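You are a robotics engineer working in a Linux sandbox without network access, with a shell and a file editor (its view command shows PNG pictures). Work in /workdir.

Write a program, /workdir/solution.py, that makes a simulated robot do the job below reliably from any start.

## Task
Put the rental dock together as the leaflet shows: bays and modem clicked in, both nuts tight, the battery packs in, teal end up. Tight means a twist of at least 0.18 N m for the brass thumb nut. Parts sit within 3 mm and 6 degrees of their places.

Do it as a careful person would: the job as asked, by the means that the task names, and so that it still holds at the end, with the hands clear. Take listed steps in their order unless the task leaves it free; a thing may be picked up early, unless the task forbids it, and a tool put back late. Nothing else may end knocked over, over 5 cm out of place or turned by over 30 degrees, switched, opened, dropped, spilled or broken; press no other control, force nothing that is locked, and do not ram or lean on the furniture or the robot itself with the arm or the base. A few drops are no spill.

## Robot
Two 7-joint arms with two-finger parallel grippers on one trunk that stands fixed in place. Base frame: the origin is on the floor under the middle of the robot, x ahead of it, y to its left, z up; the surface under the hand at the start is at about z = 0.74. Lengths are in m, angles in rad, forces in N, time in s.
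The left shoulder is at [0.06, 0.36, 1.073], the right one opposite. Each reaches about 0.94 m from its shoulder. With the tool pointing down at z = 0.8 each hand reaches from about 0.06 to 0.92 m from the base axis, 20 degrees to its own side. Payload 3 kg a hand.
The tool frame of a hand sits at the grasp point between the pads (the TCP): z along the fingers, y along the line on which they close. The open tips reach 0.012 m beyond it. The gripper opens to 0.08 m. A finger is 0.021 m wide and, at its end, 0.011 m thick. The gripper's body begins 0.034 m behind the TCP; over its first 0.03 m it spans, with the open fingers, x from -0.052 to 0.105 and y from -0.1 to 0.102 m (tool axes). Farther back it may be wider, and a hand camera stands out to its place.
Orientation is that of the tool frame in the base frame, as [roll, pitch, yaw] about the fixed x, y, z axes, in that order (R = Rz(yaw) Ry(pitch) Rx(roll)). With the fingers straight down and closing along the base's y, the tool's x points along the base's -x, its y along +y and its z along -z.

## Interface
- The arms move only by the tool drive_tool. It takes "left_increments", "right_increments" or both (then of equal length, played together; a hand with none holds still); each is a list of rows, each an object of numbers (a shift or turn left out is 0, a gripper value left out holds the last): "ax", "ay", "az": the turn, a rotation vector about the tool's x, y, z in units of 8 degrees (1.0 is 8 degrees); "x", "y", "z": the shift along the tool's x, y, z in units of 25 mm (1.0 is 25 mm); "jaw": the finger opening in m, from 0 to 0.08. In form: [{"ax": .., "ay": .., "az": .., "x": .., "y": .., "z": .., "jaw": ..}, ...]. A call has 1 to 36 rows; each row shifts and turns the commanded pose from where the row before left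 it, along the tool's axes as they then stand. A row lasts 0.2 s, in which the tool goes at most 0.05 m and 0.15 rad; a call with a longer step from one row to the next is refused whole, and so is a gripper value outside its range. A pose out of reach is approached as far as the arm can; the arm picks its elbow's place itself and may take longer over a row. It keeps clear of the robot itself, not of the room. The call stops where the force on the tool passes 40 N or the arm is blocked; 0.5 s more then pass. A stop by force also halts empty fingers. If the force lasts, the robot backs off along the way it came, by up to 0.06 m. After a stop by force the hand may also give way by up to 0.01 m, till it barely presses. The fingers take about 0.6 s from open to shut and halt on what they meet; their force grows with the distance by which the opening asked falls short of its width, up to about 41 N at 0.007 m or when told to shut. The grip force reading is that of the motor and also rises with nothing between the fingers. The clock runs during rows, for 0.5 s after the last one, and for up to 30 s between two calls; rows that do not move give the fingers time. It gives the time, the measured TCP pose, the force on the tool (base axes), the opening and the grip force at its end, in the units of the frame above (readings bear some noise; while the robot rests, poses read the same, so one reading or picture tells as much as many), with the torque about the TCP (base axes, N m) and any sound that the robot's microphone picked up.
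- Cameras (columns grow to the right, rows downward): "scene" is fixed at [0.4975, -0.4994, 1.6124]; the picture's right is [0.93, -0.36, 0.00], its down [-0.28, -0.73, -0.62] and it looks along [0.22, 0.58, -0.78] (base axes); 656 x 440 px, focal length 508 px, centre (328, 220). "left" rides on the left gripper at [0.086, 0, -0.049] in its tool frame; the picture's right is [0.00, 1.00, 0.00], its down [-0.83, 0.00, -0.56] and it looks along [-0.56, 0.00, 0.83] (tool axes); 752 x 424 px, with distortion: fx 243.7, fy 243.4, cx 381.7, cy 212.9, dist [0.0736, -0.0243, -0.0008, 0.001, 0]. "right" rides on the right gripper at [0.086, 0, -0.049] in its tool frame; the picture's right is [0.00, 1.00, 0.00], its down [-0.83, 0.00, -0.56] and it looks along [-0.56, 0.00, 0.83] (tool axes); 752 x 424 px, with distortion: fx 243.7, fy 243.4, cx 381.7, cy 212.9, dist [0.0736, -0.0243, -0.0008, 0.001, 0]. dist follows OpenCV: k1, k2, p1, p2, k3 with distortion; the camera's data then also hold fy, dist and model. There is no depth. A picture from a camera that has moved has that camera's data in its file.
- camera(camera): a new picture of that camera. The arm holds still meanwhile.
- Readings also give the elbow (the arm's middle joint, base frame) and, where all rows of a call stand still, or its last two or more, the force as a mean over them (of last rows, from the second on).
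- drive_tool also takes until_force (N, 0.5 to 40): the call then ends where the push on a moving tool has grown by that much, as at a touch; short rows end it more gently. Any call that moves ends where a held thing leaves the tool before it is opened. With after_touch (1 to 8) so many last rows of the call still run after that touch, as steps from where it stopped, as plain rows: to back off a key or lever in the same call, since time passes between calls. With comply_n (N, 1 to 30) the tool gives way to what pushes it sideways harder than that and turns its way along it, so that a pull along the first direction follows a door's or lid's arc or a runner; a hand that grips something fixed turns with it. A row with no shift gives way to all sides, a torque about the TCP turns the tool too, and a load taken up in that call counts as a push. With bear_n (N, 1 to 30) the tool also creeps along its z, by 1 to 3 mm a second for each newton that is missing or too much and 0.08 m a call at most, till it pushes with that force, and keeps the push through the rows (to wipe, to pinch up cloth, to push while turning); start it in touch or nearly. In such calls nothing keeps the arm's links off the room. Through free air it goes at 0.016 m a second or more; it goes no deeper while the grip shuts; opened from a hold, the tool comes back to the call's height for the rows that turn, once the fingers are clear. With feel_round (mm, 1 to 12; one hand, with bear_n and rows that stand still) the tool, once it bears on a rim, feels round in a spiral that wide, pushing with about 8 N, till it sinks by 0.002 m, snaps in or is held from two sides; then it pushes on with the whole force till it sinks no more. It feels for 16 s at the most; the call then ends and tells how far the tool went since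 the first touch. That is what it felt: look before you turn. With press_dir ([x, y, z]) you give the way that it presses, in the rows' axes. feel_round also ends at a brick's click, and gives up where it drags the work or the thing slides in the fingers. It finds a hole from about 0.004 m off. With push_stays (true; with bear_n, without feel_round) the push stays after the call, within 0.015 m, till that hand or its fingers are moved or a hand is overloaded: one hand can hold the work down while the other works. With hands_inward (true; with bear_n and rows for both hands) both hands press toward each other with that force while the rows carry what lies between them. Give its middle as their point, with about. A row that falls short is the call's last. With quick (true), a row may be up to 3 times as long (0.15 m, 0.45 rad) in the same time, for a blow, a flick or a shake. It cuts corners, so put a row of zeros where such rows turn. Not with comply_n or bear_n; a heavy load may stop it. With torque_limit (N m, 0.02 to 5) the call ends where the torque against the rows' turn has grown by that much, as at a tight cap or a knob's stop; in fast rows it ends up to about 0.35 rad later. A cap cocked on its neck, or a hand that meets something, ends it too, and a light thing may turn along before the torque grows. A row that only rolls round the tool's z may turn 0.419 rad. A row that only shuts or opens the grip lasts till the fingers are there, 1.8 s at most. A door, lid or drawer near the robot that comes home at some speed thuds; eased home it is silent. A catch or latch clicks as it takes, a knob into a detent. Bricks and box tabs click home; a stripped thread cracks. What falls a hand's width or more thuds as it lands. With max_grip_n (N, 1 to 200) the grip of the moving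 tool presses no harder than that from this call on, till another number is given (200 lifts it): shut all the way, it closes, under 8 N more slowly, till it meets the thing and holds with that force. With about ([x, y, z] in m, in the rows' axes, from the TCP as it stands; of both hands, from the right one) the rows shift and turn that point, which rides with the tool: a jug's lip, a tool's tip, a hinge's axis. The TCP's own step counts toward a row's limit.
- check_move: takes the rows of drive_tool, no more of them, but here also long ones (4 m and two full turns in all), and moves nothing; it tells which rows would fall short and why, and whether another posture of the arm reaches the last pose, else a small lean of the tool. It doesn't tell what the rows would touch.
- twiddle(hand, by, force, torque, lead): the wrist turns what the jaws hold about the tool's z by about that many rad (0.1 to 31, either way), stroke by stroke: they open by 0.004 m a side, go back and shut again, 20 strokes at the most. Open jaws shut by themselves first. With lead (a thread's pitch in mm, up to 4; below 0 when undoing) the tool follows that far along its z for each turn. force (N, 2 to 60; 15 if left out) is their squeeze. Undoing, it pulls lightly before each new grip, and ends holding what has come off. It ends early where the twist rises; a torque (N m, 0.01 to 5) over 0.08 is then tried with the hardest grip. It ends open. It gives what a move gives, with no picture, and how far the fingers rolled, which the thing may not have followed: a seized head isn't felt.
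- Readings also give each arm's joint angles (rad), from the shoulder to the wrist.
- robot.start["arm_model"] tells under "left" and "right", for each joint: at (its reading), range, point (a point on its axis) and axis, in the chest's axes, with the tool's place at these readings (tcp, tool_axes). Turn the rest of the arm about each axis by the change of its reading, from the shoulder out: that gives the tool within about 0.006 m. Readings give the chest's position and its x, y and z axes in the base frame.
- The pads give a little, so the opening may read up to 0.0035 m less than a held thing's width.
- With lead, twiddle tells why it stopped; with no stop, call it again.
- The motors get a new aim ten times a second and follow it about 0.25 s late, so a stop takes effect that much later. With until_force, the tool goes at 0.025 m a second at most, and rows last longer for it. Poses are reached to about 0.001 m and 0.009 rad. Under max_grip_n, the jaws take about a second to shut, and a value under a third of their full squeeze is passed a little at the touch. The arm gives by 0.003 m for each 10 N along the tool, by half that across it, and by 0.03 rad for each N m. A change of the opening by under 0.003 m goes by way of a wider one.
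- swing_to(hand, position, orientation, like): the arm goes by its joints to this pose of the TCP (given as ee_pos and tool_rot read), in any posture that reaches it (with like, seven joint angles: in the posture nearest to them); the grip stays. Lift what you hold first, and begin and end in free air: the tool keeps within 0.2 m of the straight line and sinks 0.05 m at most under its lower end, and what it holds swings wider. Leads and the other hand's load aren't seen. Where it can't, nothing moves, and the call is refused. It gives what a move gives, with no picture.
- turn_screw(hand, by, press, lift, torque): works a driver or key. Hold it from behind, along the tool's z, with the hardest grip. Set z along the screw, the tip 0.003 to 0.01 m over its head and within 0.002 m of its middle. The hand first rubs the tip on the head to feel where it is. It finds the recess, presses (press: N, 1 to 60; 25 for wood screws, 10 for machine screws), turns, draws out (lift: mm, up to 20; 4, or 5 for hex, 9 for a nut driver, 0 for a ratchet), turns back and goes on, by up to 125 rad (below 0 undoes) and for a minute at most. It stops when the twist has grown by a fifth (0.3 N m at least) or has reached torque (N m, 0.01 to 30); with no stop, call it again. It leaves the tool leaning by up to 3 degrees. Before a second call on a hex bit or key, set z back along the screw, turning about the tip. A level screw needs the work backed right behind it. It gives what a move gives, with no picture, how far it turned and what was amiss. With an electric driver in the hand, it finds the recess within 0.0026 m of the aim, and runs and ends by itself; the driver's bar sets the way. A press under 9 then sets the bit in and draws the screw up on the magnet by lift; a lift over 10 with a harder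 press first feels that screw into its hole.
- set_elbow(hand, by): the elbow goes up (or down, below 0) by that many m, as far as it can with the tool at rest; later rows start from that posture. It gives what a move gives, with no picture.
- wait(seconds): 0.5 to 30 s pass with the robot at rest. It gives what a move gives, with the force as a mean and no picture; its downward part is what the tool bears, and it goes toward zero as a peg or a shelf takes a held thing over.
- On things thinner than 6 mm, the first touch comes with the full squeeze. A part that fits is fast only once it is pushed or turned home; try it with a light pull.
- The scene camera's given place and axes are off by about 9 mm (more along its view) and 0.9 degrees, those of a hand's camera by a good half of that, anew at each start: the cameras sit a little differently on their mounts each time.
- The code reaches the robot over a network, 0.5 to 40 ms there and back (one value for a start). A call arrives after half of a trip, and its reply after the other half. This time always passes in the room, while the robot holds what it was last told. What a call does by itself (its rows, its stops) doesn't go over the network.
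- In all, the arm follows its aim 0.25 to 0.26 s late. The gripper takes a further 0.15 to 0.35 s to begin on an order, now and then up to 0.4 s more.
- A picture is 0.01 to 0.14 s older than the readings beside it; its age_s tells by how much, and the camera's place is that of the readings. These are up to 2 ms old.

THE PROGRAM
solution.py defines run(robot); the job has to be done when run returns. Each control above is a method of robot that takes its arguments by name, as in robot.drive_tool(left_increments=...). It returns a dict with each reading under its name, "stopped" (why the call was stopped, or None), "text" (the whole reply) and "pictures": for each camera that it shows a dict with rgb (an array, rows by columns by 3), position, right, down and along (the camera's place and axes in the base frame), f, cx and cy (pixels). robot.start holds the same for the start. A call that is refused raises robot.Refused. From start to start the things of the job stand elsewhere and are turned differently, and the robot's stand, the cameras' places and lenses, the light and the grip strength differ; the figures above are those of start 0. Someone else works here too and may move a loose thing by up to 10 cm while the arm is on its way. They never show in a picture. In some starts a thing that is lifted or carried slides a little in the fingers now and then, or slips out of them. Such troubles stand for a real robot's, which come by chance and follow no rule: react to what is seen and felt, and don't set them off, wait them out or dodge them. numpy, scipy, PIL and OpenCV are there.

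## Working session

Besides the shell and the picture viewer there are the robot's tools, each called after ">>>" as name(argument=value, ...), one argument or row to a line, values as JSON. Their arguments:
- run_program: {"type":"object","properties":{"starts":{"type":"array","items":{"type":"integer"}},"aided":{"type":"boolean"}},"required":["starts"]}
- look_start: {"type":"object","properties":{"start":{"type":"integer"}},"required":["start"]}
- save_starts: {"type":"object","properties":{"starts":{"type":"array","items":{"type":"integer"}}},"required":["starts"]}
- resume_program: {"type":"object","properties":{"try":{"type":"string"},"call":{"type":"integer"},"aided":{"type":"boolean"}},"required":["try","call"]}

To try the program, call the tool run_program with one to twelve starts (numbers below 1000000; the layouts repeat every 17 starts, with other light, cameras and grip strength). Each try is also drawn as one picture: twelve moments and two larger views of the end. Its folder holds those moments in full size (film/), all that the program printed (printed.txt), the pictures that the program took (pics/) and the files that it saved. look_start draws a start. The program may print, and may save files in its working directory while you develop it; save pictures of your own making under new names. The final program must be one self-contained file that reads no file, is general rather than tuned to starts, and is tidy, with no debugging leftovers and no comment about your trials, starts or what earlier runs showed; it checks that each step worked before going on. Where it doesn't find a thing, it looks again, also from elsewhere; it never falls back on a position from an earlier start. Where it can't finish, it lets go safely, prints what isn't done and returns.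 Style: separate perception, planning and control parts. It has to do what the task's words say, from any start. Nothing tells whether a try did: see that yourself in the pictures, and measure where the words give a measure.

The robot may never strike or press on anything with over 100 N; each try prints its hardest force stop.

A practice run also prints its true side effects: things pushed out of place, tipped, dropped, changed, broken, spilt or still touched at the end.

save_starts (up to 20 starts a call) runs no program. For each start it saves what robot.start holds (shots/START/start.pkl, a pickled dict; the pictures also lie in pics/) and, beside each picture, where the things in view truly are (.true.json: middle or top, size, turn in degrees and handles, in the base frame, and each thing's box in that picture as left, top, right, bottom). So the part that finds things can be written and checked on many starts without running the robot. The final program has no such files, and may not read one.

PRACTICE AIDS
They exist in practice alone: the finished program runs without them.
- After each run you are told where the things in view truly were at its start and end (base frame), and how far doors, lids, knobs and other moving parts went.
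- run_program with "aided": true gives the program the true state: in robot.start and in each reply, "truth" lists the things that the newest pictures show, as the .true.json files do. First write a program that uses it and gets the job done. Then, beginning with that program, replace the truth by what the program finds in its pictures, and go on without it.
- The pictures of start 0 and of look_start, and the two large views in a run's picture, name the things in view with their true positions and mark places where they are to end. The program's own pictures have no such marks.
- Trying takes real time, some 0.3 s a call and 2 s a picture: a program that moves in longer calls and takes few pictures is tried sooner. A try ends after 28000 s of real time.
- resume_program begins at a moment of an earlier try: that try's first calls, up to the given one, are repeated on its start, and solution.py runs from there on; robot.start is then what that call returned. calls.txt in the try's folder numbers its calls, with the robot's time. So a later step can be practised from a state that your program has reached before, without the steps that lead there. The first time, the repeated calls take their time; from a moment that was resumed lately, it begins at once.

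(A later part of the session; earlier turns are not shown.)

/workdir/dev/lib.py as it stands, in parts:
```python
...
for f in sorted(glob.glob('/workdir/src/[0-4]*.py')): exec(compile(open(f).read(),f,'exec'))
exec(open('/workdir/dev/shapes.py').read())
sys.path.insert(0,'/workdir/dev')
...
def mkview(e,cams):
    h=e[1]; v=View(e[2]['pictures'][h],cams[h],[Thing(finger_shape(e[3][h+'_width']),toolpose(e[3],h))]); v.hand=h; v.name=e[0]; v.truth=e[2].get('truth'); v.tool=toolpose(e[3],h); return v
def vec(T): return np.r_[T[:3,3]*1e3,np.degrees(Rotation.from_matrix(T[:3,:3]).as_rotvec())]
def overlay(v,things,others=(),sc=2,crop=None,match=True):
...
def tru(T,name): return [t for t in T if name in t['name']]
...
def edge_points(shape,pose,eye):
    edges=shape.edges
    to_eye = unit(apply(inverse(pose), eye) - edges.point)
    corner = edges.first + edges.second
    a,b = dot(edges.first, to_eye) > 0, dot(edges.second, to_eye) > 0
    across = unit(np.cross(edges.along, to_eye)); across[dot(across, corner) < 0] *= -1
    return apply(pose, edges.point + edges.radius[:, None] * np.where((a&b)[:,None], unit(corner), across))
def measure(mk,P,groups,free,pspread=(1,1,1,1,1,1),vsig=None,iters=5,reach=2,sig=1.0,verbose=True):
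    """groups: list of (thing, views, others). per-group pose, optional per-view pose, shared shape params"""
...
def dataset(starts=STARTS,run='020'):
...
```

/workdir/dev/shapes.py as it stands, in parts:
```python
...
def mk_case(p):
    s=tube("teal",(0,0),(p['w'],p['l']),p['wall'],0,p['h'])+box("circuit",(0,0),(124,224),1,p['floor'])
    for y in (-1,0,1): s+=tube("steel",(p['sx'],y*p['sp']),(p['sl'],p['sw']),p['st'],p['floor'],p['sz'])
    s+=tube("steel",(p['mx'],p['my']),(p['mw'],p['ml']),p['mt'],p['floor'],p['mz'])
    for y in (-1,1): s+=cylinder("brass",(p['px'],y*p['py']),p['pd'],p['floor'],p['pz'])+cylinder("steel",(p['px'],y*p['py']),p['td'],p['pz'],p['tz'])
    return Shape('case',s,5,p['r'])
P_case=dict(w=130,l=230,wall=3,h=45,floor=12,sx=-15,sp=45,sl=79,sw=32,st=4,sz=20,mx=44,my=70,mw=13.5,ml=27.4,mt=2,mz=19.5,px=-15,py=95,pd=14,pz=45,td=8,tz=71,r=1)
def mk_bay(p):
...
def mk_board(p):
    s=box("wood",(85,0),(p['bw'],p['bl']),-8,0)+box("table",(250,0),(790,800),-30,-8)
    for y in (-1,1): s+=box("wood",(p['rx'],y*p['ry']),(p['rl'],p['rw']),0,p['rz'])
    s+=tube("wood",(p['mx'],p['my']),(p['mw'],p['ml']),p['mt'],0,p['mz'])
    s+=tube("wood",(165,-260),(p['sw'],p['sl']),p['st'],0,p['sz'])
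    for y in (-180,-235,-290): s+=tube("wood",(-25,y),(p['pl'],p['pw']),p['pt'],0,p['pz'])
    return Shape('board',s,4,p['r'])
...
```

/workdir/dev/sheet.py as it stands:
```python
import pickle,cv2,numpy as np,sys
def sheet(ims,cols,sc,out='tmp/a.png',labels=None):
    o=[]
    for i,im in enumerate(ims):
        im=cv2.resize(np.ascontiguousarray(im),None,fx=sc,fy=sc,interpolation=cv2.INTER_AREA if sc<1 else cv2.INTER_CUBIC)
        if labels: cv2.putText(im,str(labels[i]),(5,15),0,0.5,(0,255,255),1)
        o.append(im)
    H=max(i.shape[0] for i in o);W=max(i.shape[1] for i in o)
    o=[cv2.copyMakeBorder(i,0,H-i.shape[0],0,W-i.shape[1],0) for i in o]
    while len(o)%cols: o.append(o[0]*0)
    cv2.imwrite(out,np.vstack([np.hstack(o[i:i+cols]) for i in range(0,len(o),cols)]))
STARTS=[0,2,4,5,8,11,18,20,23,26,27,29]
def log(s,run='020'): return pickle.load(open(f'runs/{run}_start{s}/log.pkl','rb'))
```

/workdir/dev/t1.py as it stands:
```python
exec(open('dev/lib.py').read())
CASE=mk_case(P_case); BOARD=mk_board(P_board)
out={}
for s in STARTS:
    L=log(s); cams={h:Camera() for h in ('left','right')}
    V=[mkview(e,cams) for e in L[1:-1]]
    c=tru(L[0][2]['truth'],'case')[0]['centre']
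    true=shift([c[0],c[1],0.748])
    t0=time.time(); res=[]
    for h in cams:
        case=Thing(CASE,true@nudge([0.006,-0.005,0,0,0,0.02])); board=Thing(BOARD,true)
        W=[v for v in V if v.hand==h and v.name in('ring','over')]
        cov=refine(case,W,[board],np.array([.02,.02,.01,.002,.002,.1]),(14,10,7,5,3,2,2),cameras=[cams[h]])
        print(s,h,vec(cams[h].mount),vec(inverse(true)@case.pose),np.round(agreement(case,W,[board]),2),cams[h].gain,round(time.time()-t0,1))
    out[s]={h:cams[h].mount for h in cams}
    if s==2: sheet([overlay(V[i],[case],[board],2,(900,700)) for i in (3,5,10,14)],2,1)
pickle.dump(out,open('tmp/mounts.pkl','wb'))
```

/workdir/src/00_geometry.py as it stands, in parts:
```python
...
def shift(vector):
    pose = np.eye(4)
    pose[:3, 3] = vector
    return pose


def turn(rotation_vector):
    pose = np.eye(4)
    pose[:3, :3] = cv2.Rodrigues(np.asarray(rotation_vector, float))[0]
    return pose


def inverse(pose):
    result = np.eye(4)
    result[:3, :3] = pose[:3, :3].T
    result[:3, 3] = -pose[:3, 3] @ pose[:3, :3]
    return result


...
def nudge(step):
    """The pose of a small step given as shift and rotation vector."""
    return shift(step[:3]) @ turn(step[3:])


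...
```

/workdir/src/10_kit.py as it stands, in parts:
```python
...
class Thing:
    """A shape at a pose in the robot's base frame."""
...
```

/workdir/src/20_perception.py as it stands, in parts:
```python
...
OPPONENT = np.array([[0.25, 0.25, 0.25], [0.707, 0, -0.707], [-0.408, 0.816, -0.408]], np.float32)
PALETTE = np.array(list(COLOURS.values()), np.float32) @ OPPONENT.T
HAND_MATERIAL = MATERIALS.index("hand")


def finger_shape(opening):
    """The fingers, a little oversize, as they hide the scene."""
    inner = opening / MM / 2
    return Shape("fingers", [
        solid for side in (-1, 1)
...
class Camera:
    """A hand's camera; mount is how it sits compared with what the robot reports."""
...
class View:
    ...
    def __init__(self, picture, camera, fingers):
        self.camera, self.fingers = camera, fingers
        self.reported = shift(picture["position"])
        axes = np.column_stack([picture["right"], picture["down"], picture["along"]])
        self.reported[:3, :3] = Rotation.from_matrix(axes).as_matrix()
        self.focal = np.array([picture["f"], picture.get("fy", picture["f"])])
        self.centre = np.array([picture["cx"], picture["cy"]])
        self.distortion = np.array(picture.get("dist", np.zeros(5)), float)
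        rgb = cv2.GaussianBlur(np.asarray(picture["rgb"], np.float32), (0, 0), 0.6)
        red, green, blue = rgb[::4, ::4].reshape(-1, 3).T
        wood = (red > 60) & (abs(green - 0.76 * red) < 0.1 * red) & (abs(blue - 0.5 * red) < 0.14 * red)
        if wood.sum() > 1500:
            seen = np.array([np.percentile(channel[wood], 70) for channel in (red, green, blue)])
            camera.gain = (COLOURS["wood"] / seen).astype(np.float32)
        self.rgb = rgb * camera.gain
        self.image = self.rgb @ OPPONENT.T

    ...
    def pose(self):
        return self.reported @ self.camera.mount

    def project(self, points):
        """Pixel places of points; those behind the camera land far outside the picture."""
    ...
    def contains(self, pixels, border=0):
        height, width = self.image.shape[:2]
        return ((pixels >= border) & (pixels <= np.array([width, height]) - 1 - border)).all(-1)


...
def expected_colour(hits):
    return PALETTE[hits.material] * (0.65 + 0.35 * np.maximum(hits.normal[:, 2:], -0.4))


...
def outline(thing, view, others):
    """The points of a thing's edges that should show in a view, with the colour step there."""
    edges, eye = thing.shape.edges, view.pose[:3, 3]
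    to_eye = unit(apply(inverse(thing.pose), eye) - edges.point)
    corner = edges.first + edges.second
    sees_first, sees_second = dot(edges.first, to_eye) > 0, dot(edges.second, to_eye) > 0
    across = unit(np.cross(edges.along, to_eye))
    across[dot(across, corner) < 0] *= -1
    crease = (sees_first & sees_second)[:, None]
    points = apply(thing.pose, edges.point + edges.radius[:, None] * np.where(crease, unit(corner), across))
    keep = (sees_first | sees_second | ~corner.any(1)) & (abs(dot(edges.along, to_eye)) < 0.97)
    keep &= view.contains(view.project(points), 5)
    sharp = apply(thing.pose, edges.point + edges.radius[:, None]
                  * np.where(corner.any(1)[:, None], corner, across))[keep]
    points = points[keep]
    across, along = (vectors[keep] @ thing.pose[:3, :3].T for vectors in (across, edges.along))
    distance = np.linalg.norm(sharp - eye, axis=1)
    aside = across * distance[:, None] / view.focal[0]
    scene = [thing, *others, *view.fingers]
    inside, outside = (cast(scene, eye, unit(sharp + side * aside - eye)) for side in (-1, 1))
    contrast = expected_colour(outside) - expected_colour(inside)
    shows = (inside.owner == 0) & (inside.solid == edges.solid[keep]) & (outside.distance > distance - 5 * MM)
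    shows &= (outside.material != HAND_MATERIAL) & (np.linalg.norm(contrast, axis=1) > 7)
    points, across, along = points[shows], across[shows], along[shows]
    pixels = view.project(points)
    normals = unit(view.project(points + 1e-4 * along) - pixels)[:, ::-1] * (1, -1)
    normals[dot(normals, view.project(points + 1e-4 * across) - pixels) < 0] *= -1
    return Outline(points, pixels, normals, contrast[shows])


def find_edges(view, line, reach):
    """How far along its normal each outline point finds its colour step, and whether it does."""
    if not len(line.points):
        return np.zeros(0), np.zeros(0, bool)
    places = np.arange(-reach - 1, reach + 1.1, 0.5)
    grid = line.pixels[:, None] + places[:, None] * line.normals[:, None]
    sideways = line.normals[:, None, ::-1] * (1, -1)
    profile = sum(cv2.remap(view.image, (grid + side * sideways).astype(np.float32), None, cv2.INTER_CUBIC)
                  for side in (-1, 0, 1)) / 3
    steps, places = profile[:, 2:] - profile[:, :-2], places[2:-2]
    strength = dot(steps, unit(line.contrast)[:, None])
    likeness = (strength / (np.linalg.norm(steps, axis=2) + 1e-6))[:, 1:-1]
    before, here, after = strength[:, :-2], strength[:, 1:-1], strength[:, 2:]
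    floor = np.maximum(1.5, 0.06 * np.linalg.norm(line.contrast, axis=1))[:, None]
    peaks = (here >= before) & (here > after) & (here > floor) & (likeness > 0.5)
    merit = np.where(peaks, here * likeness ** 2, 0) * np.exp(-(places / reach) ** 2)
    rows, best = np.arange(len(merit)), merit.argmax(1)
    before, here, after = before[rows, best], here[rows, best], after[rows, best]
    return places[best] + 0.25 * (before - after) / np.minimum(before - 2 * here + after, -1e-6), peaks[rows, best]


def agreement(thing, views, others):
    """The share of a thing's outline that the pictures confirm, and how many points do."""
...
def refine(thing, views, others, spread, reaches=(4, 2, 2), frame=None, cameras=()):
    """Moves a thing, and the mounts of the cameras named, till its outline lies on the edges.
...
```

```bash
cd /workdir && cat >> dev/lib.py <<'EOF'
def bundle(mk,P,groups,free,pspread=(1,1,1,1,1,1),vsig=(.2,.2,.2,.03,.03,.03),isig=(3,3,3,3,.02),iters=5,reach=2,sig=1.0,verbose=True):
    """like measure but with per camera mount + intrinsics"""
    P=dict(P); P0=dict(P); keys=list(free); K=len(keys); sc=np.array([1e-3]*3+[np.pi/180]*3)
    for it in range(iters):
        S=mk(P); Sd=[mk({**P,k:P[k]+1e-4}) for k in keys]; sg=[1]*K
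        for i,k in enumerate(keys):
            if len(Sd[i].edges.point)!=len(S.edges.point): Sd[i]=mk({**P,k:P[k]-1e-4}); sg[i]=-1
        H=np.eye(K)/sig**2; g=-np.array([P[k]-P0[k] for k in keys])/sig**2; back=[]; allr=[]
        for thing,views,others in groups:
            cams=list(dict.fromkeys(v.camera for v in views))
            thing.shape=S; n=6+6*len(views)+11*len(cams); A=[];B=[];r=[]; c0=6+6*len(views)
            for j,v in enumerate(views):
                l=outline(thing,v,others); o,f=find_edges(v,l,reach)
                if not f.any(): continue
                pts,px,nn,o=l.points[f],l.pixels[f],l.normals[f],o[f]; eye=v.pose[:3,3]
                E=edge_points(S,thing.pose,eye); idx=cKDTree(E).query(pts)[1]
                G=np.stack([dot(v.project(pts+1e-5*a)-px,nn)/1e-5 for a in (X,Y,Z)],-1)
                A.append(np.stack([dot(G,edge_points(s,thing.pose,eye)[idx]-E[idx])/1e-4*q for s,q in zip(Sd,sg)],-1) if K else np.zeros((len(o),0)))
                b=np.zeros((len(o),n)); b[:,:3]=G*1e-3; b[:,3:6]=np.cross(pts-thing.middle,G)*np.pi/180
                R=v.pose[:3,:3]; b[:,6+6*j:9+6*j]=-G@R*1e-3; b[:,9+6*j:12+6*j]=-np.cross(pts-eye,G)@R*np.pi/180
                k=c0+11*cams.index(v.camera); b[:,k:k+6]=b[:,6+6*j:12+6*j]
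                u=(px-v.centre)/v.focal
                b[:,k+6]=dot(u,nn); b[:,k+7]=u[:,1]*nn[:,1]*0.01; b[:,k+8:k+10]=nn; b[:,k+10]=dot(u,nn)*dot(u,u)*v.focal[0]
                B.append(b); r.append(o)
            A=np.vstack(A);B=np.vstack(B);r=np.concatenate(r); w=1/(1+(r/(0.45*reach))**2)**2; allr.append(r)
            pri=np.r_[np.array(pspread,float)**-2,np.tile(np.array(vsig,float)**-2,len(views)),np.tile(np.r_[[10]*3,[1]*3,isig]**-2.,len(cams))]
            x0=np.r_[np.zeros(6),np.concatenate([getattr(v,'dev',np.zeros(6)) for v in views]),np.concatenate([np.r_[np.zeros(6),getattr(c,'dev',np.zeros(5))] for c in cams])]
            C=np.linalg.inv(B.T@(B*w[:,None])+np.diag(pri)); AB=A.T@(B*w[:,None]); gb=B.T@(w*r)-pri*x0
            H+=A.T@(A*w[:,None])-AB@C@AB.T; g+=A.T@(w*r)-AB@C@gb; back.append((C,AB,gb,cams,c0))
        d=np.linalg.solve(H,g) if K else np.zeros(0)
        for k,x in zip(keys,d): P[k]+=x
        for (thing,views,others),bk in zip(groups,back):
            C,AB,gb,cams,c0=bk; x=C@(gb-AB.T@d); m=shift(thing.middle)
            thing.pose=m@nudge(x[:6]*sc)@inverse(m)@thing.pose
            for j,v in enumerate(views):
                v.dev=getattr(v,'dev',np.zeros(6))+x[6+6*j:12+6*j]; v.reported=v.reported@nudge(x[6+6*j:12+6*j]*sc)
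                y=x[c0+11*cams.index(v.camera):][6:11]; v.focal=v.focal+y[0]+[0,0.01*y[1]]; v.centre=v.centre+y[2:4]; v.distortion=v.distortion+[y[4],0,0,0,0]
            for j,c in enumerate(cams):
                y=x[c0+11*j:][:11]; c.mount=c.mount@nudge(y[:6]*sc); c.dev=getattr(c,'dev',np.zeros(5))+y[6:]
        r=np.concatenate(allr)
        if verbose and it in(0,iters-1): print(it,len(r),'median',np.median(abs(r)).round(3),'<1px',(abs(r)<1).mean().round(3))
    if verbose: print({k:round(float(P[k]),2) for k in keys})
    for g_ in groups: g_[0].shape=mk(P)
    return P
EOF
cat > dev/t2.py <<'EOF'
exec(open('dev/lib.py').read())
gam=float(sys.argv[1])
D=dataset([0,2,4,8,27]); BOARD=mk_board(P_board)
for d in D.values():
    for v in d['V']: v.image=((v.rgb/110)**gam*110/gam)@OPPONENT.T
G=[(Thing(mk_case(P_case),d['true'].copy()),[v for v in d['V'] if v.name=='ring'],[Thing(BOARD,d['true'])]) for d in D.values()]
P=bundle(mk_case,{**P_case,'r':0.4},G,[k for k in P_case if k not in('h','sp','py')],pspread=[1,1,1,.001,.001,1],iters=9)
for g,d in zip(G,D.values()):
    print(vec(inverse(d['true'])@g[0].pose),[c.dev.round(3).tolist() for c in d['cams'].values()],np.std([v.dev for v in g[1]],0))
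if gam==1:
  for g in G[:3]:
    for v in g[1]: print(v.hand,v.dev)
  sheet([overlay(G[1][1][i],[G[1][0]],G[1][2],2,(900,700)) for i in (1,3,5,9)],2,1)
EOF
export OMP_NUM_THREADS=1; python dev/t2.py 1 > tmp/o1 & python dev/t2.py 2 > tmp/o2; wait; cat tmp/o1 tmp/o2
```

```text
0 37801 median 0.675 <1px 0.671
8 37976 median 0.291 <1px 0.881
{'w': 130.3, 'l': 230.54, 'wall': 4.1, 'floor': 10.84, 'sx': -14.97, 'sl': 78.26, 'sw': 31.3, 'st': 3.56, 'sz': 21.13, 'mx': 44.0, 'my': 70.13, 'mw': 13.35, 'ml': 27.17, 'mt': 2.42, 'mz': 19.71, 'px': -15.11, 'pd': 14.13, 'pz': 44.53, 'td': 7.02, 'tz': 69.62, 'r': 0.52}
[ 0.33  0.14  1.63 -0.    0.   -0.  ] [[-2.143, 0.027, -0.191, -0.377, -0.008], [-3.764, -0.106, -0.263, -1.196, -0.008]] [0.07 0.18 0.14 0.02 0.   0.01]
[ 0.88 -0.11  0.86  0.   -0.   -0.04] [[-3.273, -0.106, 0.008, -1.85, -0.004], [-2.092, -0.427, -0.437, -0.602, -0.007]] [0.08 0.12 0.19 0.01 0.01 0.01]
[-0.62 -0.56  2.24 -0.   -0.   -0.11] [[-2.826, -0.687, -0.286, -0.215, -0.011], [-2.109, -0.297, -0.338, -0.562, -0.008]] [0.31 0.35 0.41 0.03 0.03 0.02]
[ 0.1  -0.71  1.38  0.   -0.    0.13] [[-3.63, -0.116, -0.38, -1.444, -0.008], [-3.092, -0.474, -0.481, -0.329, -0.01]] [0.13 0.1  0.13 0.01 0.01 0.01]
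[-0.31 -0.31  1.35 -0.   -0.   -0.1 ] [[-3.108, -0.447, -0.225, -1.071, -0.01], [-3.767, -0.364, -0.521, -1.169, -0.01]] [0.07 0.12 0.17 0.01 0.01 0.01]
left [ 0.07 -0.1   0.3   0.    0.01 -0.  ]
left [-0.04  0.21 -0.22 -0.03 -0.    0.  ]
left [-0.03  0.17 -0.02 -0.02 -0.    0.  ]
left [ 0.11  0.1  -0.14 -0.    0.    0.02]
left [-0.11 -0.38  0.07  0.04 -0.   -0.03]
right [-0.07 -0.09  0.06  0.01 -0.01  0.  ]
right [-0.06  0.16 -0.18 -0.02  0.   -0.01]
right [ 0.02 -0.08  0.04  0.01  0.   -0.01]
right [ 0.08 -0.12  0.06  0.01  0.01 -0.  ]
right [ 0.01  0.13  0.03 -0.01 -0.    0.02]
left [ 0.1   0.1   0.29 -0.01  0.02 -0.01]
left [-0.13 -0.05 -0.02  0.01 -0.02  0.  ]
left [-0.08 -0.23  0.13  0.03 -0.02 -0.01]
left [ 0.05  0.02 -0.21 -0.    0.01 -0.01]
left [ 0.06  0.17 -0.18 -0.02  0.    0.02]
right [-0.1  -0.    0.08 -0.01 -0.02  0.  ]
right [ 0.09  0.15  0.06 -0.01  0.01 -0.01]
right [-0.02 -0.08  0.21  0.01  0.01 -0.01]
right [ 0.04 -0.15  0.    0.01  0.    0.  ]
right [-0.01  0.07 -0.35 -0.01  0.01  0.01]
left [-0.04  0.02 -0.17 -0.   -0.01 -0.  ]
left [-0.06  0.32 -0.05 -0.03 -0.01 -0.  ]
left [ 0.01  0.32 -0.27 -0.04  0.    0.03]
left [-0.18 -0.76  0.04  0.08  0.02 -0.05]
left [ 0.27  0.09  0.45 -0.01 -0.    0.02]
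right [-0.48 -0.45  0.83  0.03 -0.05 -0.02]
right [ 0.5   0.41  0.02 -0.03  0.05  0.01]
right [ 0.45 -0.22  0.25  0.01  0.04  0.01]
right [-0.42  0.08 -0.63 -0.01 -0.04 -0.01]
right [-0.05  0.18 -0.47 -0.01 -0.01 -0.  ]
0 32653 median 0.747 <1px 0.637
8 35769 median 0.29 <1px 0.886
{'w': 129.96, 'l': 230.03, 'wall': 3.44, 'floor': 12.31, 'sx': -14.9, 'sl': 77.05, 'sw': 30.48, 'st': 2.47, 'sz': 21.99, 'mx': 43.88, 'my': 70.03, 'mw': 12.41, 'ml': 26.2, 'mt': 1.52, 'mz': 19.8, 'px': -15.09, 'pd': 13.17, 'pz': 44.65, 'td': 7.38, 'tz': 67.53, 'r': -0.72}
[ 0.38  0.14  1.38 -0.    0.   -0.02] [[-0.573, 0.052, 0.051, -1.093, 0.0], [-1.768, -0.192, -0.216, -0.735, -0.003]] [0.07 0.17 0.13 0.02 0.   0.01]
[ 0.95 -0.09  0.5   0.   -0.   -0.04] [[-0.726, -0.179, -0.366, -0.886, -0.0], [0.12, -0.179, -0.351, -0.093, -0.002]] [0.07 0.12 0.15 0.01 0.01 0.01]
[-0.57 -0.59  1.93 -0.    0.   -0.18] [[0.129, -0.879, -0.331, 0.637, -0.005], [0.532, -0.282, -0.256, -0.327, -0.001]] [0.31 0.35 0.39 0.03 0.03 0.02]
[ 0.14 -0.67  1.   -0.    0.    0.13] [[-2.768, -0.028, -0.304, -1.871, -0.004], [-1.695, -0.307, -0.512, -0.902, -0.0]] [0.12 0.09 0.1  0.01 0.01 0.01]
[-0.28 -0.31  1.11 -0.    0.   -0.1 ] [[-1.523, -0.062, -0.275, -1.788, -0.001], [-1.73, -0.526, -0.444, -1.03, -0.002]] [0.07 0.11 0.14 0.01 0.01 0.01]
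```

```bash
cd /workdir && python - <<'EOF'
s=open('src/20_perception.py').read()
s=s.replace('''PALETTE = np.array(list(COLOURS.values()), np.float32) @ OPPONENT.T
HAND_MATERIAL = MATERIALS.index("hand")
''','''PALETTE = np.array(list(COLOURS.values()), np.float32)
HAND_MATERIAL = MATERIALS.index("hand")


def light(rgb):
    """Colours as amounts of light, in which blur leaves edges in place; brightness counts less."""
    return (rgb * rgb / 220) @ OPPONENT.T
''')
s=s.replace('self.image = self.rgb @ OPPONENT.T','self.image = light(self.rgb)')
s=s.replace('np.array([picture["cx"], picture["cy"]])','np.array([picture["cx"], picture["cy"]]) - 0.5')
s=s.replace('''    contrast = expected_colour(outside) - expected_colour(inside)
''','''    inner, outer = expected_colour(inside), expected_colour(outside)
''').replace('(np.linalg.norm(contrast, axis=1) > 7)','(np.linalg.norm((outer - inner) @ OPPONENT.T, axis=1) > 7)').replace('normals, contrast[shows])','normals, (light(outer) - light(inner))[shows])')
s=s.replace('np.maximum(1.5, 0.06 * np.linalg.norm(line.contrast, axis=1))','np.maximum(0.6, 0.04 * np.linalg.norm(line.contrast, axis=1))')
open('src/20_perception.py','w').write(s)
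s=open('dev/shapes.py').read()
s=s.replace("P_case=dict(w=130,l=230,wall=3,h=45,floor=12,sx=-15,sp=45,sl=79,sw=32,st=4,sz=20,mx=44,my=70,mw=13.5,ml=27.4,mt=2,mz=19.5,px=-15,py=95,pd=14,pz=45,td=8,tz=71,r=1)","P_case=dict(w=130,l=230,wall=3.5,h=45,floor=12,sx=-15,sp=45,sl=77.3,sw=30.6,st=2.8,sz=22,mx=44,my=70,mw=12.6,ml=26.4,mt=1.8,mz=20,px=-15,py=95,pd=13.3,pz=45,td=7.5,tz=70,r=0)")
open('dev/shapes.py','w').write(s)
EOF
cat > dev/t2.py <<'EOF'
exec(open('dev/lib.py').read())
D=dataset([0,2,8,27,11,29]); BOARD=mk_board(P_board)
G=[(Thing(mk_case(P_case),d['true'].copy()),[v for v in d['V'] if v.name in('ring','over')],[Thing(BOARD,d['true'])]) for d in D.values()]
P=bundle(mk_case,P_case,G,[k for k in P_case if k not in('r','sp','py')],pspread=[1,1,1,.001,.001,1],isig=[1e-4]*5,iters=8)
for g,d in zip(G,D.values()):
    print(vec(inverse(d['true'])@g[0].pose),np.std([v.dev for v in g[1]],0))
sheet([overlay(G[1][1][i],[G[1][0]],G[1][2],2,(900,700)) for i in (1,3,5,9)],2,1)
EOF
export OMP_NUM_THREADS=1; python dev/t2.py > tmp/o2 & python dev/t1.py > tmp/o1; wait; cat tmp/o2; cut -d'[' -f1,3,4 tmp/o1
```

```text
0 52769 median 0.673 <1px 0.678
7 54984 median 0.269 <1px 0.88
{'w': 130.43, 'l': 230.65, 'wall': 3.8, 'h': 44.46, 'floor': 10.5, 'sx': -14.88, 'sl': 77.31, 'sw': 30.66, 'st': 2.49, 'sz': 21.8, 'mx': 43.96, 'my': 70.08, 'mw': 12.68, 'ml': 26.54, 'mt': 1.79, 'mz': 19.16, 'px': -15.09, 'pd': 13.29, 'pz': 43.96, 'td': 7.46, 'tz': 67.55}
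[ 0.4   0.15  1.76 -0.    0.    0.1 ] [0.09 0.16 0.14 0.02 0.   0.01]
[ 0.97 -0.1   1.14  0.    0.   -0.03] [0.08 0.11 0.14 0.01 0.01 0.01]
[ 0.14 -0.69  1.34  0.    0.    0.06] [0.11 0.08 0.09 0.01 0.01 0.01]
[-0.26 -0.31  1.5  -0.   -0.   -0.06] [0.1  0.12 0.14 0.01 0.01 0.01]
[-0.01 -0.47  1.2   0.    0.   -0.  ] [0.1  0.13 0.1  0.01 0.01 0.01]
[ 0.58 -0.43  1.39 -0.    0.    0.03] [0.1  0.14 0.08 0.01 0.01 0.01]
0 left [ 0.1   0.13  0.96 -0.03  0.15 -0.1 ] [   0.75 3903.  ] 
0 right [ 0.38  0.18  0.97 -0.01  0.13  0.12] [   0.75 3969.  ] 
2 left [ 0.94 -0.07  1.08  0.12  0.08 -0.  ] [   0.71 3795.  ] 
2 right [0.93 0.01 0.33 0.   0.   0.02] [   0.73 3869.  ] 
4 left [-0.61 -0.29  1.58  0.04  0.04 -0.08] [   0.65 3499.  ] 
4 right [-0.47 -0.8   0.   -0.15  0.   -0.2 ] [   0.67 3495.  ] 
5 left [ 0.08 -0.75  1.37  0.1   0.17 -0.12] [   0.7 3797. ] 
5 right [ 0.17 -1.    0.57 -0.05  0.09 -0.1 ] [   0.74 4030.  ] 
8 left [ 0.22 -0.6   1.3   0.    0.03  0.05] [   0.76 4093.  ] 
8 right [-0.07 -0.71  0.21 -0.01  0.02  0.48] [   0.77 3985.  ] 
11 left [-0.13 -0.34  0.64  0.04  0.07 -0.06] [   0.78 4115.  ] 
11 right [-0.13 -0.54  0.18 -0.01  0.08  0.13] [   0.75 3919.  ] 
18 left [-0.01 -0.9  -0.07  0.14  0.13  0.11] [   0.66 3506.  ] 
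18 right [ 0.07 -0.8   0.27 -0.02 -0.06  0.37] [   0.72 3761.  ] 
20 left [0.57 0.59 0.09 0.02 0.1  0.05] [   0.74 3879.  ] 
20 right [ 0.78  0.53  0.6  -0.1  -0.06  0.24] [   0.76 4031.  ] 
23 left [-0.71 -0.52  1.7  -0.1  -0.08 -0.11] [   0.73 3848.  ] 
23 right [-0.54 -0.51  0.41 -0.32 -0.01 -0.07] [   0.73 3861.  ] 
26 left [ 0.63 -0.23  1.32  0.04  0.09  0.01] [   0.72 3817.  ] 
26 right [ 0.63 -0.36  0.47  0.    0.13 -0.18] [   0.73 3844.  ] 
27 left [-0.14 -0.26  1.6   0.05 -0.01 -0.22] [   0.77 4046.  ] 
27 right [-0.36 -0.37  0.38 -0.02 -0.05  0.03] [   0.76 3994.  ] 
29 left [ 0.62 -0.29  1.18  0.   -0.02 -0.03] [   0.74 3999.  ] 
29 right [ 0.42 -0.53  0.33 -0.06  0.12  0.12] [   0.75 3975.  ] 
```

```bash
cd /workdir && sed -i "s/P_case=dict(.*/P_case=dict(w=130.4,l=230.6,wall=3.8,h=45.8,floor=12,sx=-15,sp=45,sl=77.3,sw=30.6,st=2.5,sz=23,mx=44,my=70,mw=12.7,ml=26.5,mt=1.8,mz=20.5,px=-15,py=95,pd=13.3,pz=45.4,td=7.5,tz=70,r=0)/" dev/shapes.py && cat > dev/t1.py <<'EOF'
exec(open('dev/lib.py').read())
CASE=mk_case(P_case); BOARD=mk_board(P_board)
out={}
for s in STARTS:
    L=log(s); cams={h:Camera() for h in ('left','right')}
    V=[mkview(e,cams) for e in L[1:-1]]
    c=tru(L[0][2]['truth'],'case')[0]['centre']
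    true=shift([c[0],c[1],0.748])
    t0=time.time(); res=[]
    for h in cams:
        case=Thing(CASE,true@nudge([0.006,-0.005,0,0,0,0.02])); board=Thing(BOARD,true)
        W=[v for v in V if v.hand==h]
        cov=refine(case,W,[board],np.array([.02,.02,.01,.0005,.0005,.1]),(14,10,7,5,3,3,2,2,2),cameras=[cams[h]])
        res.append(vec(inverse(true)@case.pose)[[0,1,2,5]])
    m={h:cams[h].mount for h in cams}
    refine(case,V,[board],np.array([.02,.02,.01,.0005,.0005,.1]),(2,2,2),cameras=list(cams.values()))
    print(s,*res,vec(inverse(true)@case.pose)[[0,1,2,5]],[vec(inverse(m[h])@cams[h].mount).round(2).tolist() for h in cams],np.round(agreement(case,V,[board]),2)[0])
    out[s]={h:cams[h].mount for h in cams}
pickle.dump(out,open('tmp/mounts.pkl','wb'))
EOF
python dev/t1.py
```

```text
0 [0.19 0.13 0.64 0.05] [0.44 0.17 0.29 0.1 ] [0.32 0.15 0.5  0.1 ] [[0.11, -0.07, 0.09, -0.02, -0.01, -0.03], [0.04, 0.12, -0.2, 0.01, 0.0, -0.01]] 0.75
2 [ 1.03 -0.07  0.28  0.04] [ 0.99  0.02 -0.27  0.12] [ 1.03 -0.02 -0.04  0.07] [[-0.08, -0.2, 0.27, -0.01, 0.02, -0.0], [0.02, 0.12, -0.21, 0.01, -0.01, 0.03]] 0.72
4 [-0.63 -0.33  1.64  0.12] [-0.47 -0.76 -0.4  -0.23] [-0.63 -0.55  0.71 -0.02] [[0.02, -0.76, 0.74, -0.09, -0.03, 0.03], [-0.34, 0.83, -0.95, 0.05, 0.09, -0.07]] 0.64
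5 [ 0.19 -0.73  1.01  0.04] [ 0.23 -0.95  0.03 -0.  ] [ 0.19 -0.85  0.29  0.02] [[0.01, -0.44, 0.66, -0.04, -0.01, 0.01], [-0.11, 0.18, -0.18, 0.01, 0.03, -0.01]] 0.72
8 [ 0.28 -0.61  0.65  0.12] [-0.03 -0.72 -0.34  0.03] [ 0.09 -0.7   0.06  0.04] [[-0.07, -0.49, 0.56, -0.05, -0.01, 0.04], [-0.08, 0.2, -0.32, -0.0, 0.01, 0.01]] 0.76
11 [-0.06 -0.34  0.12  0.08] [-0.17 -0.56 -0.3   0.02] [-0.14 -0.47 -0.25  0.04] [[0.04, -0.3, 0.34, -0.03, -0.02, 0.01], [-0.06, 0.08, -0.02, 0.01, 0.01, 0.0]] 0.75
18 [ 0.11 -0.94 -0.68  0.2 ] [ 0.11 -0.8  -0.15  0.25] [ 0.13 -0.83 -0.29  0.21] [[-0.04, 0.19, -0.33, 0.0, 0.01, 0.01], [0.01, -0.03, 0.13, 0.01, -0.01, 0.02]] 0.68
20 [ 0.64  0.52 -0.24  0.08] [0.82 0.56 0.17 0.02] [ 0.73  0.54 -0.06  0.07] [[0.01, 0.12, -0.16, 0.01, 0.01, -0.01], [-0.02, -0.24, 0.22, -0.03, 0.02, -0.04]] 0.73
23 [-0.7  -0.43  1.1   0.01] [-0.52 -0.39 -0.25 -0.21] [-0.59 -0.47  0.46 -0.04] [[0.01, -0.48, 0.44, -0.06, 0.0, 0.0], [0.02, 0.23, -0.63, -0.02, 0.02, -0.11]] 0.71
26 [ 0.73 -0.18  0.69  0.07] [ 0.67 -0.28  0.03  0.01] [ 0.69 -0.24  0.31  0.03] [[0.0, -0.25, 0.34, -0.03, -0.01, 0.02], [-0.1, 0.19, -0.2, 0.01, 0.02, -0.0]] 0.7
27 [-0.09 -0.26  1.28  0.14] [-0.37 -0.34 -0.34 -0.03] [-0.24 -0.33  0.41  0.03] [[-0.06, -0.63, 0.76, -0.06, -0.01, 0.06], [-0.12, 0.41, -0.6, 0.01, 0.02, -0.0]] 0.75
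29 [ 0.62 -0.28  0.95  0.06] [ 0.45 -0.5  -0.42  0.04] [ 0.53 -0.41  0.35  0.02] [[-0.02, -0.5, 0.52, -0.05, -0.01, 0.02], [-0.12, 0.54, -0.69, 0.05, 0.02, 0.04]] 0.74
```

```bash
cd /workdir && cat >> dev/lib.py <<'EOF'
def truth_things(d,S):
    out={}
    off=d.get('off',np.zeros(3))
    for t in d['T']:
        k=[k for k in ('case','cover','bay','plug','nut','sign','pack') if k in t['name']]
        if not k: continue
        k={'plug':'modem'}.get(k[0],k[0]); sh=S[k]
        c=np.array(t['centre'],float); 
        th=Thing(sh,shift([c[0],c[1],t['foot_top_z'][0]]+off)@turn(Z*np.radians(t['yaw']+90))); th.tilt=t['tilt']
        out.setdefault(k,[]).append(th)
    out['board']=[Thing(S['board'],d['true']@shift(off))]
    return out
def shapes(): return {k:globals()['mk_'+k](globals()['P_'+k]) for k in ('case','cover','bay','modem','nut','sign','pack','board')}
def scenes(D,S):
    for d in D.values():
        case=Thing(S['case'],d['true'].copy()); refine(case,d['V'],[],np.array([.002,.002,.002,1e-4,1e-4,.01]),(2,2))
        d['off']=(case.pose-d['true'])[:3,3]*[1,1,0]; d['th']=truth_things(d,S); d['all']=sum(d['th'].values(),[])
def near(d,t,dist=0.33): return [v for v in d['V'] if np.linalg.norm(v.pose[:3,3]-t.middle)<dist and v.contains(v.project(t.middle),10)]
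EOF
cat > dev/t3.py <<'EOF'
exec(open('dev/lib.py').read())
D=dataset([0,5,8,27,11,29,20,26]); S=shapes(); scenes(D,S)
print([ (t['name'],t['size'],t['foot_top_z']) for t in D[0]['T']])
ims=[]
for k in sys.argv[1:]:
    G=[]
    for d in D.values():
        for t in d['th'][k]:
            if t.tilt>0: continue
            V=near(d,t); 
            if len(V)>=3: G.append((t,V,[o for o in d['all'] if o is not t])); t.p0=t.pose.copy()
    P=globals()['P_'+k]; mk=globals()['mk_'+k]; print(k,len(G))
    ps=[1,1,1e-3,1e-3,1e-3,1] if k!='board' else [1e-3]*6
    if k=='board': P=measure(mk,P,G,list(P),pspread=ps,iters=6,reach=6,sig=5,verbose=False)
    P=measure(mk,P,G,[x for x in P if x not in ('floor','r')],pspread=ps,iters=6,reach=3 if k=='board' else 2,sig=3)
    e=np.array([vec(inverse(g[0].p0)@g[0].pose) for g in G]); print('err mean',e.mean(0),'std',e.std(0))
    for g in G[:2]:
        V=sorted(g[1],key=lambda v:np.linalg.norm(v.pose[:3,3]-g[0].middle))
        for v in V[:2]: ims.append(overlay(v,[g[0]],g[2],{'cover':1.5,'board':0.8,'pack':2,'sign':3,'bay':3}.get(k,6),(480,380)))
sheet(ims,4,1,'tmp/%s.png'%sys.argv[1])
EOF
export OMP_NUM_THREADS=1; python dev/t3.py bay modem nut sign > tmp/o1 & python dev/t3.py cover pack board > tmp/o2; wait; grep -v '^[1-4] ' tmp/o1;  grep -v '^[1-4] ' tmp/o2 | tail -n +2
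```

```text
[('dock cover', [0.23, 0.13, 0.026], [0.758, 0.784]), ('rent sign', [0.056, 0.003, 0.11], [0.748, 0.858]), ('slim battery pack', [0.015, 0.062, 0.12], [0.748, 0.868]), ('slim battery pack', [0.015, 0.062, 0.12], [0.748, 0.868]), ('slim battery pack', [0.015, 0.062, 0.12], [0.748, 0.868]), ('charging bay', [0.023, 0.07, 0.05], [0.748, 0.798]), ('charging bay', [0.023, 0.07, 0.05], [0.748, 0.798]), ('charging bay', [0.023, 0.07, 0.05], [0.748, 0.798]), ('modem plug', [0.03, 0.014, 0.031], [0.748, 0.779]), ('brass thumb nut', [0.026, 0.026, 0.016], [0.748, 0.764]), ('brass thumb nut', [0.026, 0.026, 0.016], [0.748, 0.764]), ('rental dock case', [0.23, 0.13, 0.071], [0.748, 0.819]), ('rental dock board', [0.76, 0.42, 0.036], [0.74, 0.776])]
bay 9
0 7119 median 0.721 <1px 0.681
5 8138 median 0.409 <1px 0.841
{'l': 70.3, 'w': 23.82, 'wall': 2.29, 'h': 50.05}
err mean [ 0.08 -0.08 -0.   -0.   -0.    0.09] std [0.14 0.29 0.   0.   0.   0.28]
modem 5
0 2649 median 0.613 <1px 0.761
5 2675 median 0.34 <1px 0.868
{'w': 13.2, 'l': 29.15, 'z': 4.39, 'h': 30.57}
err mean [ 0.05  0.14 -0.    0.    0.    0.38] std [0.09 0.2  0.   0.   0.   0.71]
nut 4
0 1068 median 0.54 <1px 0.766
5 1097 median 0.377 <1px 0.829
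{'d': 26.35, 'z': -0.61, 'h': 16.34, 'hole': 8.41}
err mean [-0.09 -0.   -0.   -0.   -0.   -0.04] std [0.41 0.38 0.   0.   0.   0.2 ]
sign 0
cover 8
0 14393 median 1.009 <1px 0.494
5 16094 median 0.3 <1px 0.886
{'w': 130.41, 'l': 230.62, 't': 6.08, 'ox': -15.08, 'ol': 72.4, 'ow': 25.7, 'op': 45.08, 'gx': 48.99, 'gw': 16.51, 'gl': 70.35, 'gt': 5.12, 'gz': 26.03, 'hx': -15.08, 'hy': 95.2, 'hd': 9.91}
err mean [ 0.18 -0.02  0.   -0.    0.    0.03] std [0.27 0.13 0.   0.   0.   0.16]
pack 16
0 5598 median 0.746 <1px 0.63
5 5591 median 0.422 <1px 0.791
{'l': 61.87, 'w': 12.49, 'l2': 61.65, 'w2': 14.75, 'z': 109.17, 'h': 119.54}
err mean [-0.02 -0.11 -0.   -0.   -0.   -0.1 ] std [0.2  0.12 0.   0.   0.   0.26]Traceback (most recent call last):
  File "/workdir/dev/t3.py", line 15, in <module>
    P=measure(mk,P,G,[x for x in P if x not in ('floor','r')],pspread=ps,iters=6,reach=3 if k=='board' else 2,sig=3)
  File "<string>", line 67, in measure
ValueError: need at least one array to concatenate
Traceback (most recent call last):
  File "/workdir/dev/t3.py", line 9, in <module>
    if t.tilt>0: continue
       ^^^^^^
AttributeError: 'Thing' object has no attribute 'tilt'
```

View /workdir/tmp/bay.png

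```text
The path /workdir/tmp/bay.png does not exist. Please provide a valid path.
```

```bash
cd /workdir && sed -i 's/if t.tilt>0: continue/if getattr(t,"tilt",0)>0: continue/; s/V=near(d,t); /V=near(d,t,{"sign":0.45,"board":2}.get(k,0.36));/; s/^print(\[ (t.*//' dev/t3.py && sed -i "s/P_cover=dict(.*/P_cover=dict(w=130.3,l=230.5,t=6,ox=-15,ol=72.5,ow=25.8,op=45,gx=49,gw=16.5,gl=70.4,gt=5.1,gz=26,hx=-15,hy=95,hd=9.9,r=0.3)/; s/P_bay=dict(.*/P_bay=dict(l=70.3,w=23.6,wall=2.5,h=50,floor=8,r=0.5)/; s/P_modem=dict(.*/P_modem=dict(w=13.5,l=29.5,z=5,h=31,r=1)/" dev/shapes.py
export OMP_NUM_THREADS=1; python dev/t3.py bay modem nut sign > tmp/o1 & python dev/t3.py cover pack board > tmp/o2; wait; grep -v '^[0-4] ' tmp/o1;  grep -v '^[0-4] ' tmp/o2; python -c "
import cv2,numpy as np
cv2.imwrite('tmp/a.png',cv2.imread('tmp/bay.png'))"
```

```text
bay 12
5 12330 median 0.417 <1px 0.832
{'l': 70.19, 'w': 23.49, 'wall': 1.99, 'h': 49.94}
err mean [ 0.04 -0.05 -0.   -0.    0.    0.11] std [0.17 0.24 0.   0.   0.   0.32]
modem 6
5 3005 median 0.309 <1px 0.88
{'w': 13.17, 'l': 29.14, 'z': 4.68, 'h': 30.6}
err mean [ 0.    0.11 -0.    0.    0.    0.32] std [0.12 0.18 0.   0.   0.   0.63]
nut 6
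5 2498 median 0.369 <1px 0.84
{'d': 26.36, 'z': -0.77, 'h': 16.17, 'hole': 8.37}
err mean [-0.01 -0.02 -0.    0.    0.   -0.25] std [0.35 0.32 0.   0.   0.   0.21]
sign 8
5 2569 median 0.449 <1px 0.732
{'t': 3.5, 'w': 54.47, 'h': 110.58}
err mean [-0.57 -0.15  0.   -0.   -0.    0.07] std [0.41 0.5  0.   0.   0.   0.73]
cover 8
5 21963 median 0.288 <1px 0.92
{'w': 130.31, 'l': 230.61, 't': 6.04, 'ox': -15.11, 'ol': 72.51, 'ow': 25.75, 'op': 45.1, 'gx': 48.16, 'gw': 18.19, 'gl': 71.17, 'gt': 5.49, 'gz': 25.99, 'hx': -15.06, 'hy': 95.2, 'hd': 9.73}
err mean [ 0.2  -0.05  0.   -0.    0.    0.03] std [0.28 0.1  0.   0.   0.   0.16]
pack 17
5 7059 median 0.41 <1px 0.799
{'l': 61.95, 'w': 12.32, 'l2': 61.62, 'w2': 14.78, 'z': 109.09, 'h': 119.55}
err mean [ 0.04 -0.14 -0.   -0.   -0.   -0.09] std [0.21 0.12 0.   0.   0.   0.23]
board 8
5 44681 median 0.353 <1px 0.813
{'bw': 418.71, 'bl': 758.72, 'rx': 165.76, 'ry': 69.95, 'rl': 91.72, 'rw': 0.06, 'rz': 10.3, 'mx': 51.58, 'my': 157.78, 'mw': 7.22, 'ml': 35.68, 'mt': 1.41, 'mz': 7.71, 'sw': 15.4, 'sl': 67.39, 'st': 5.31, 'sz': 25.13, 'pl': 74.32, 'pw': 27.0, 'pt': 3.23, 'pz': 27.95}
err mean [-0.    0.   -0.02  0.   -0.   -0.  ] std [0.   0.03 0.03 0.01 0.01 0.01]
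```

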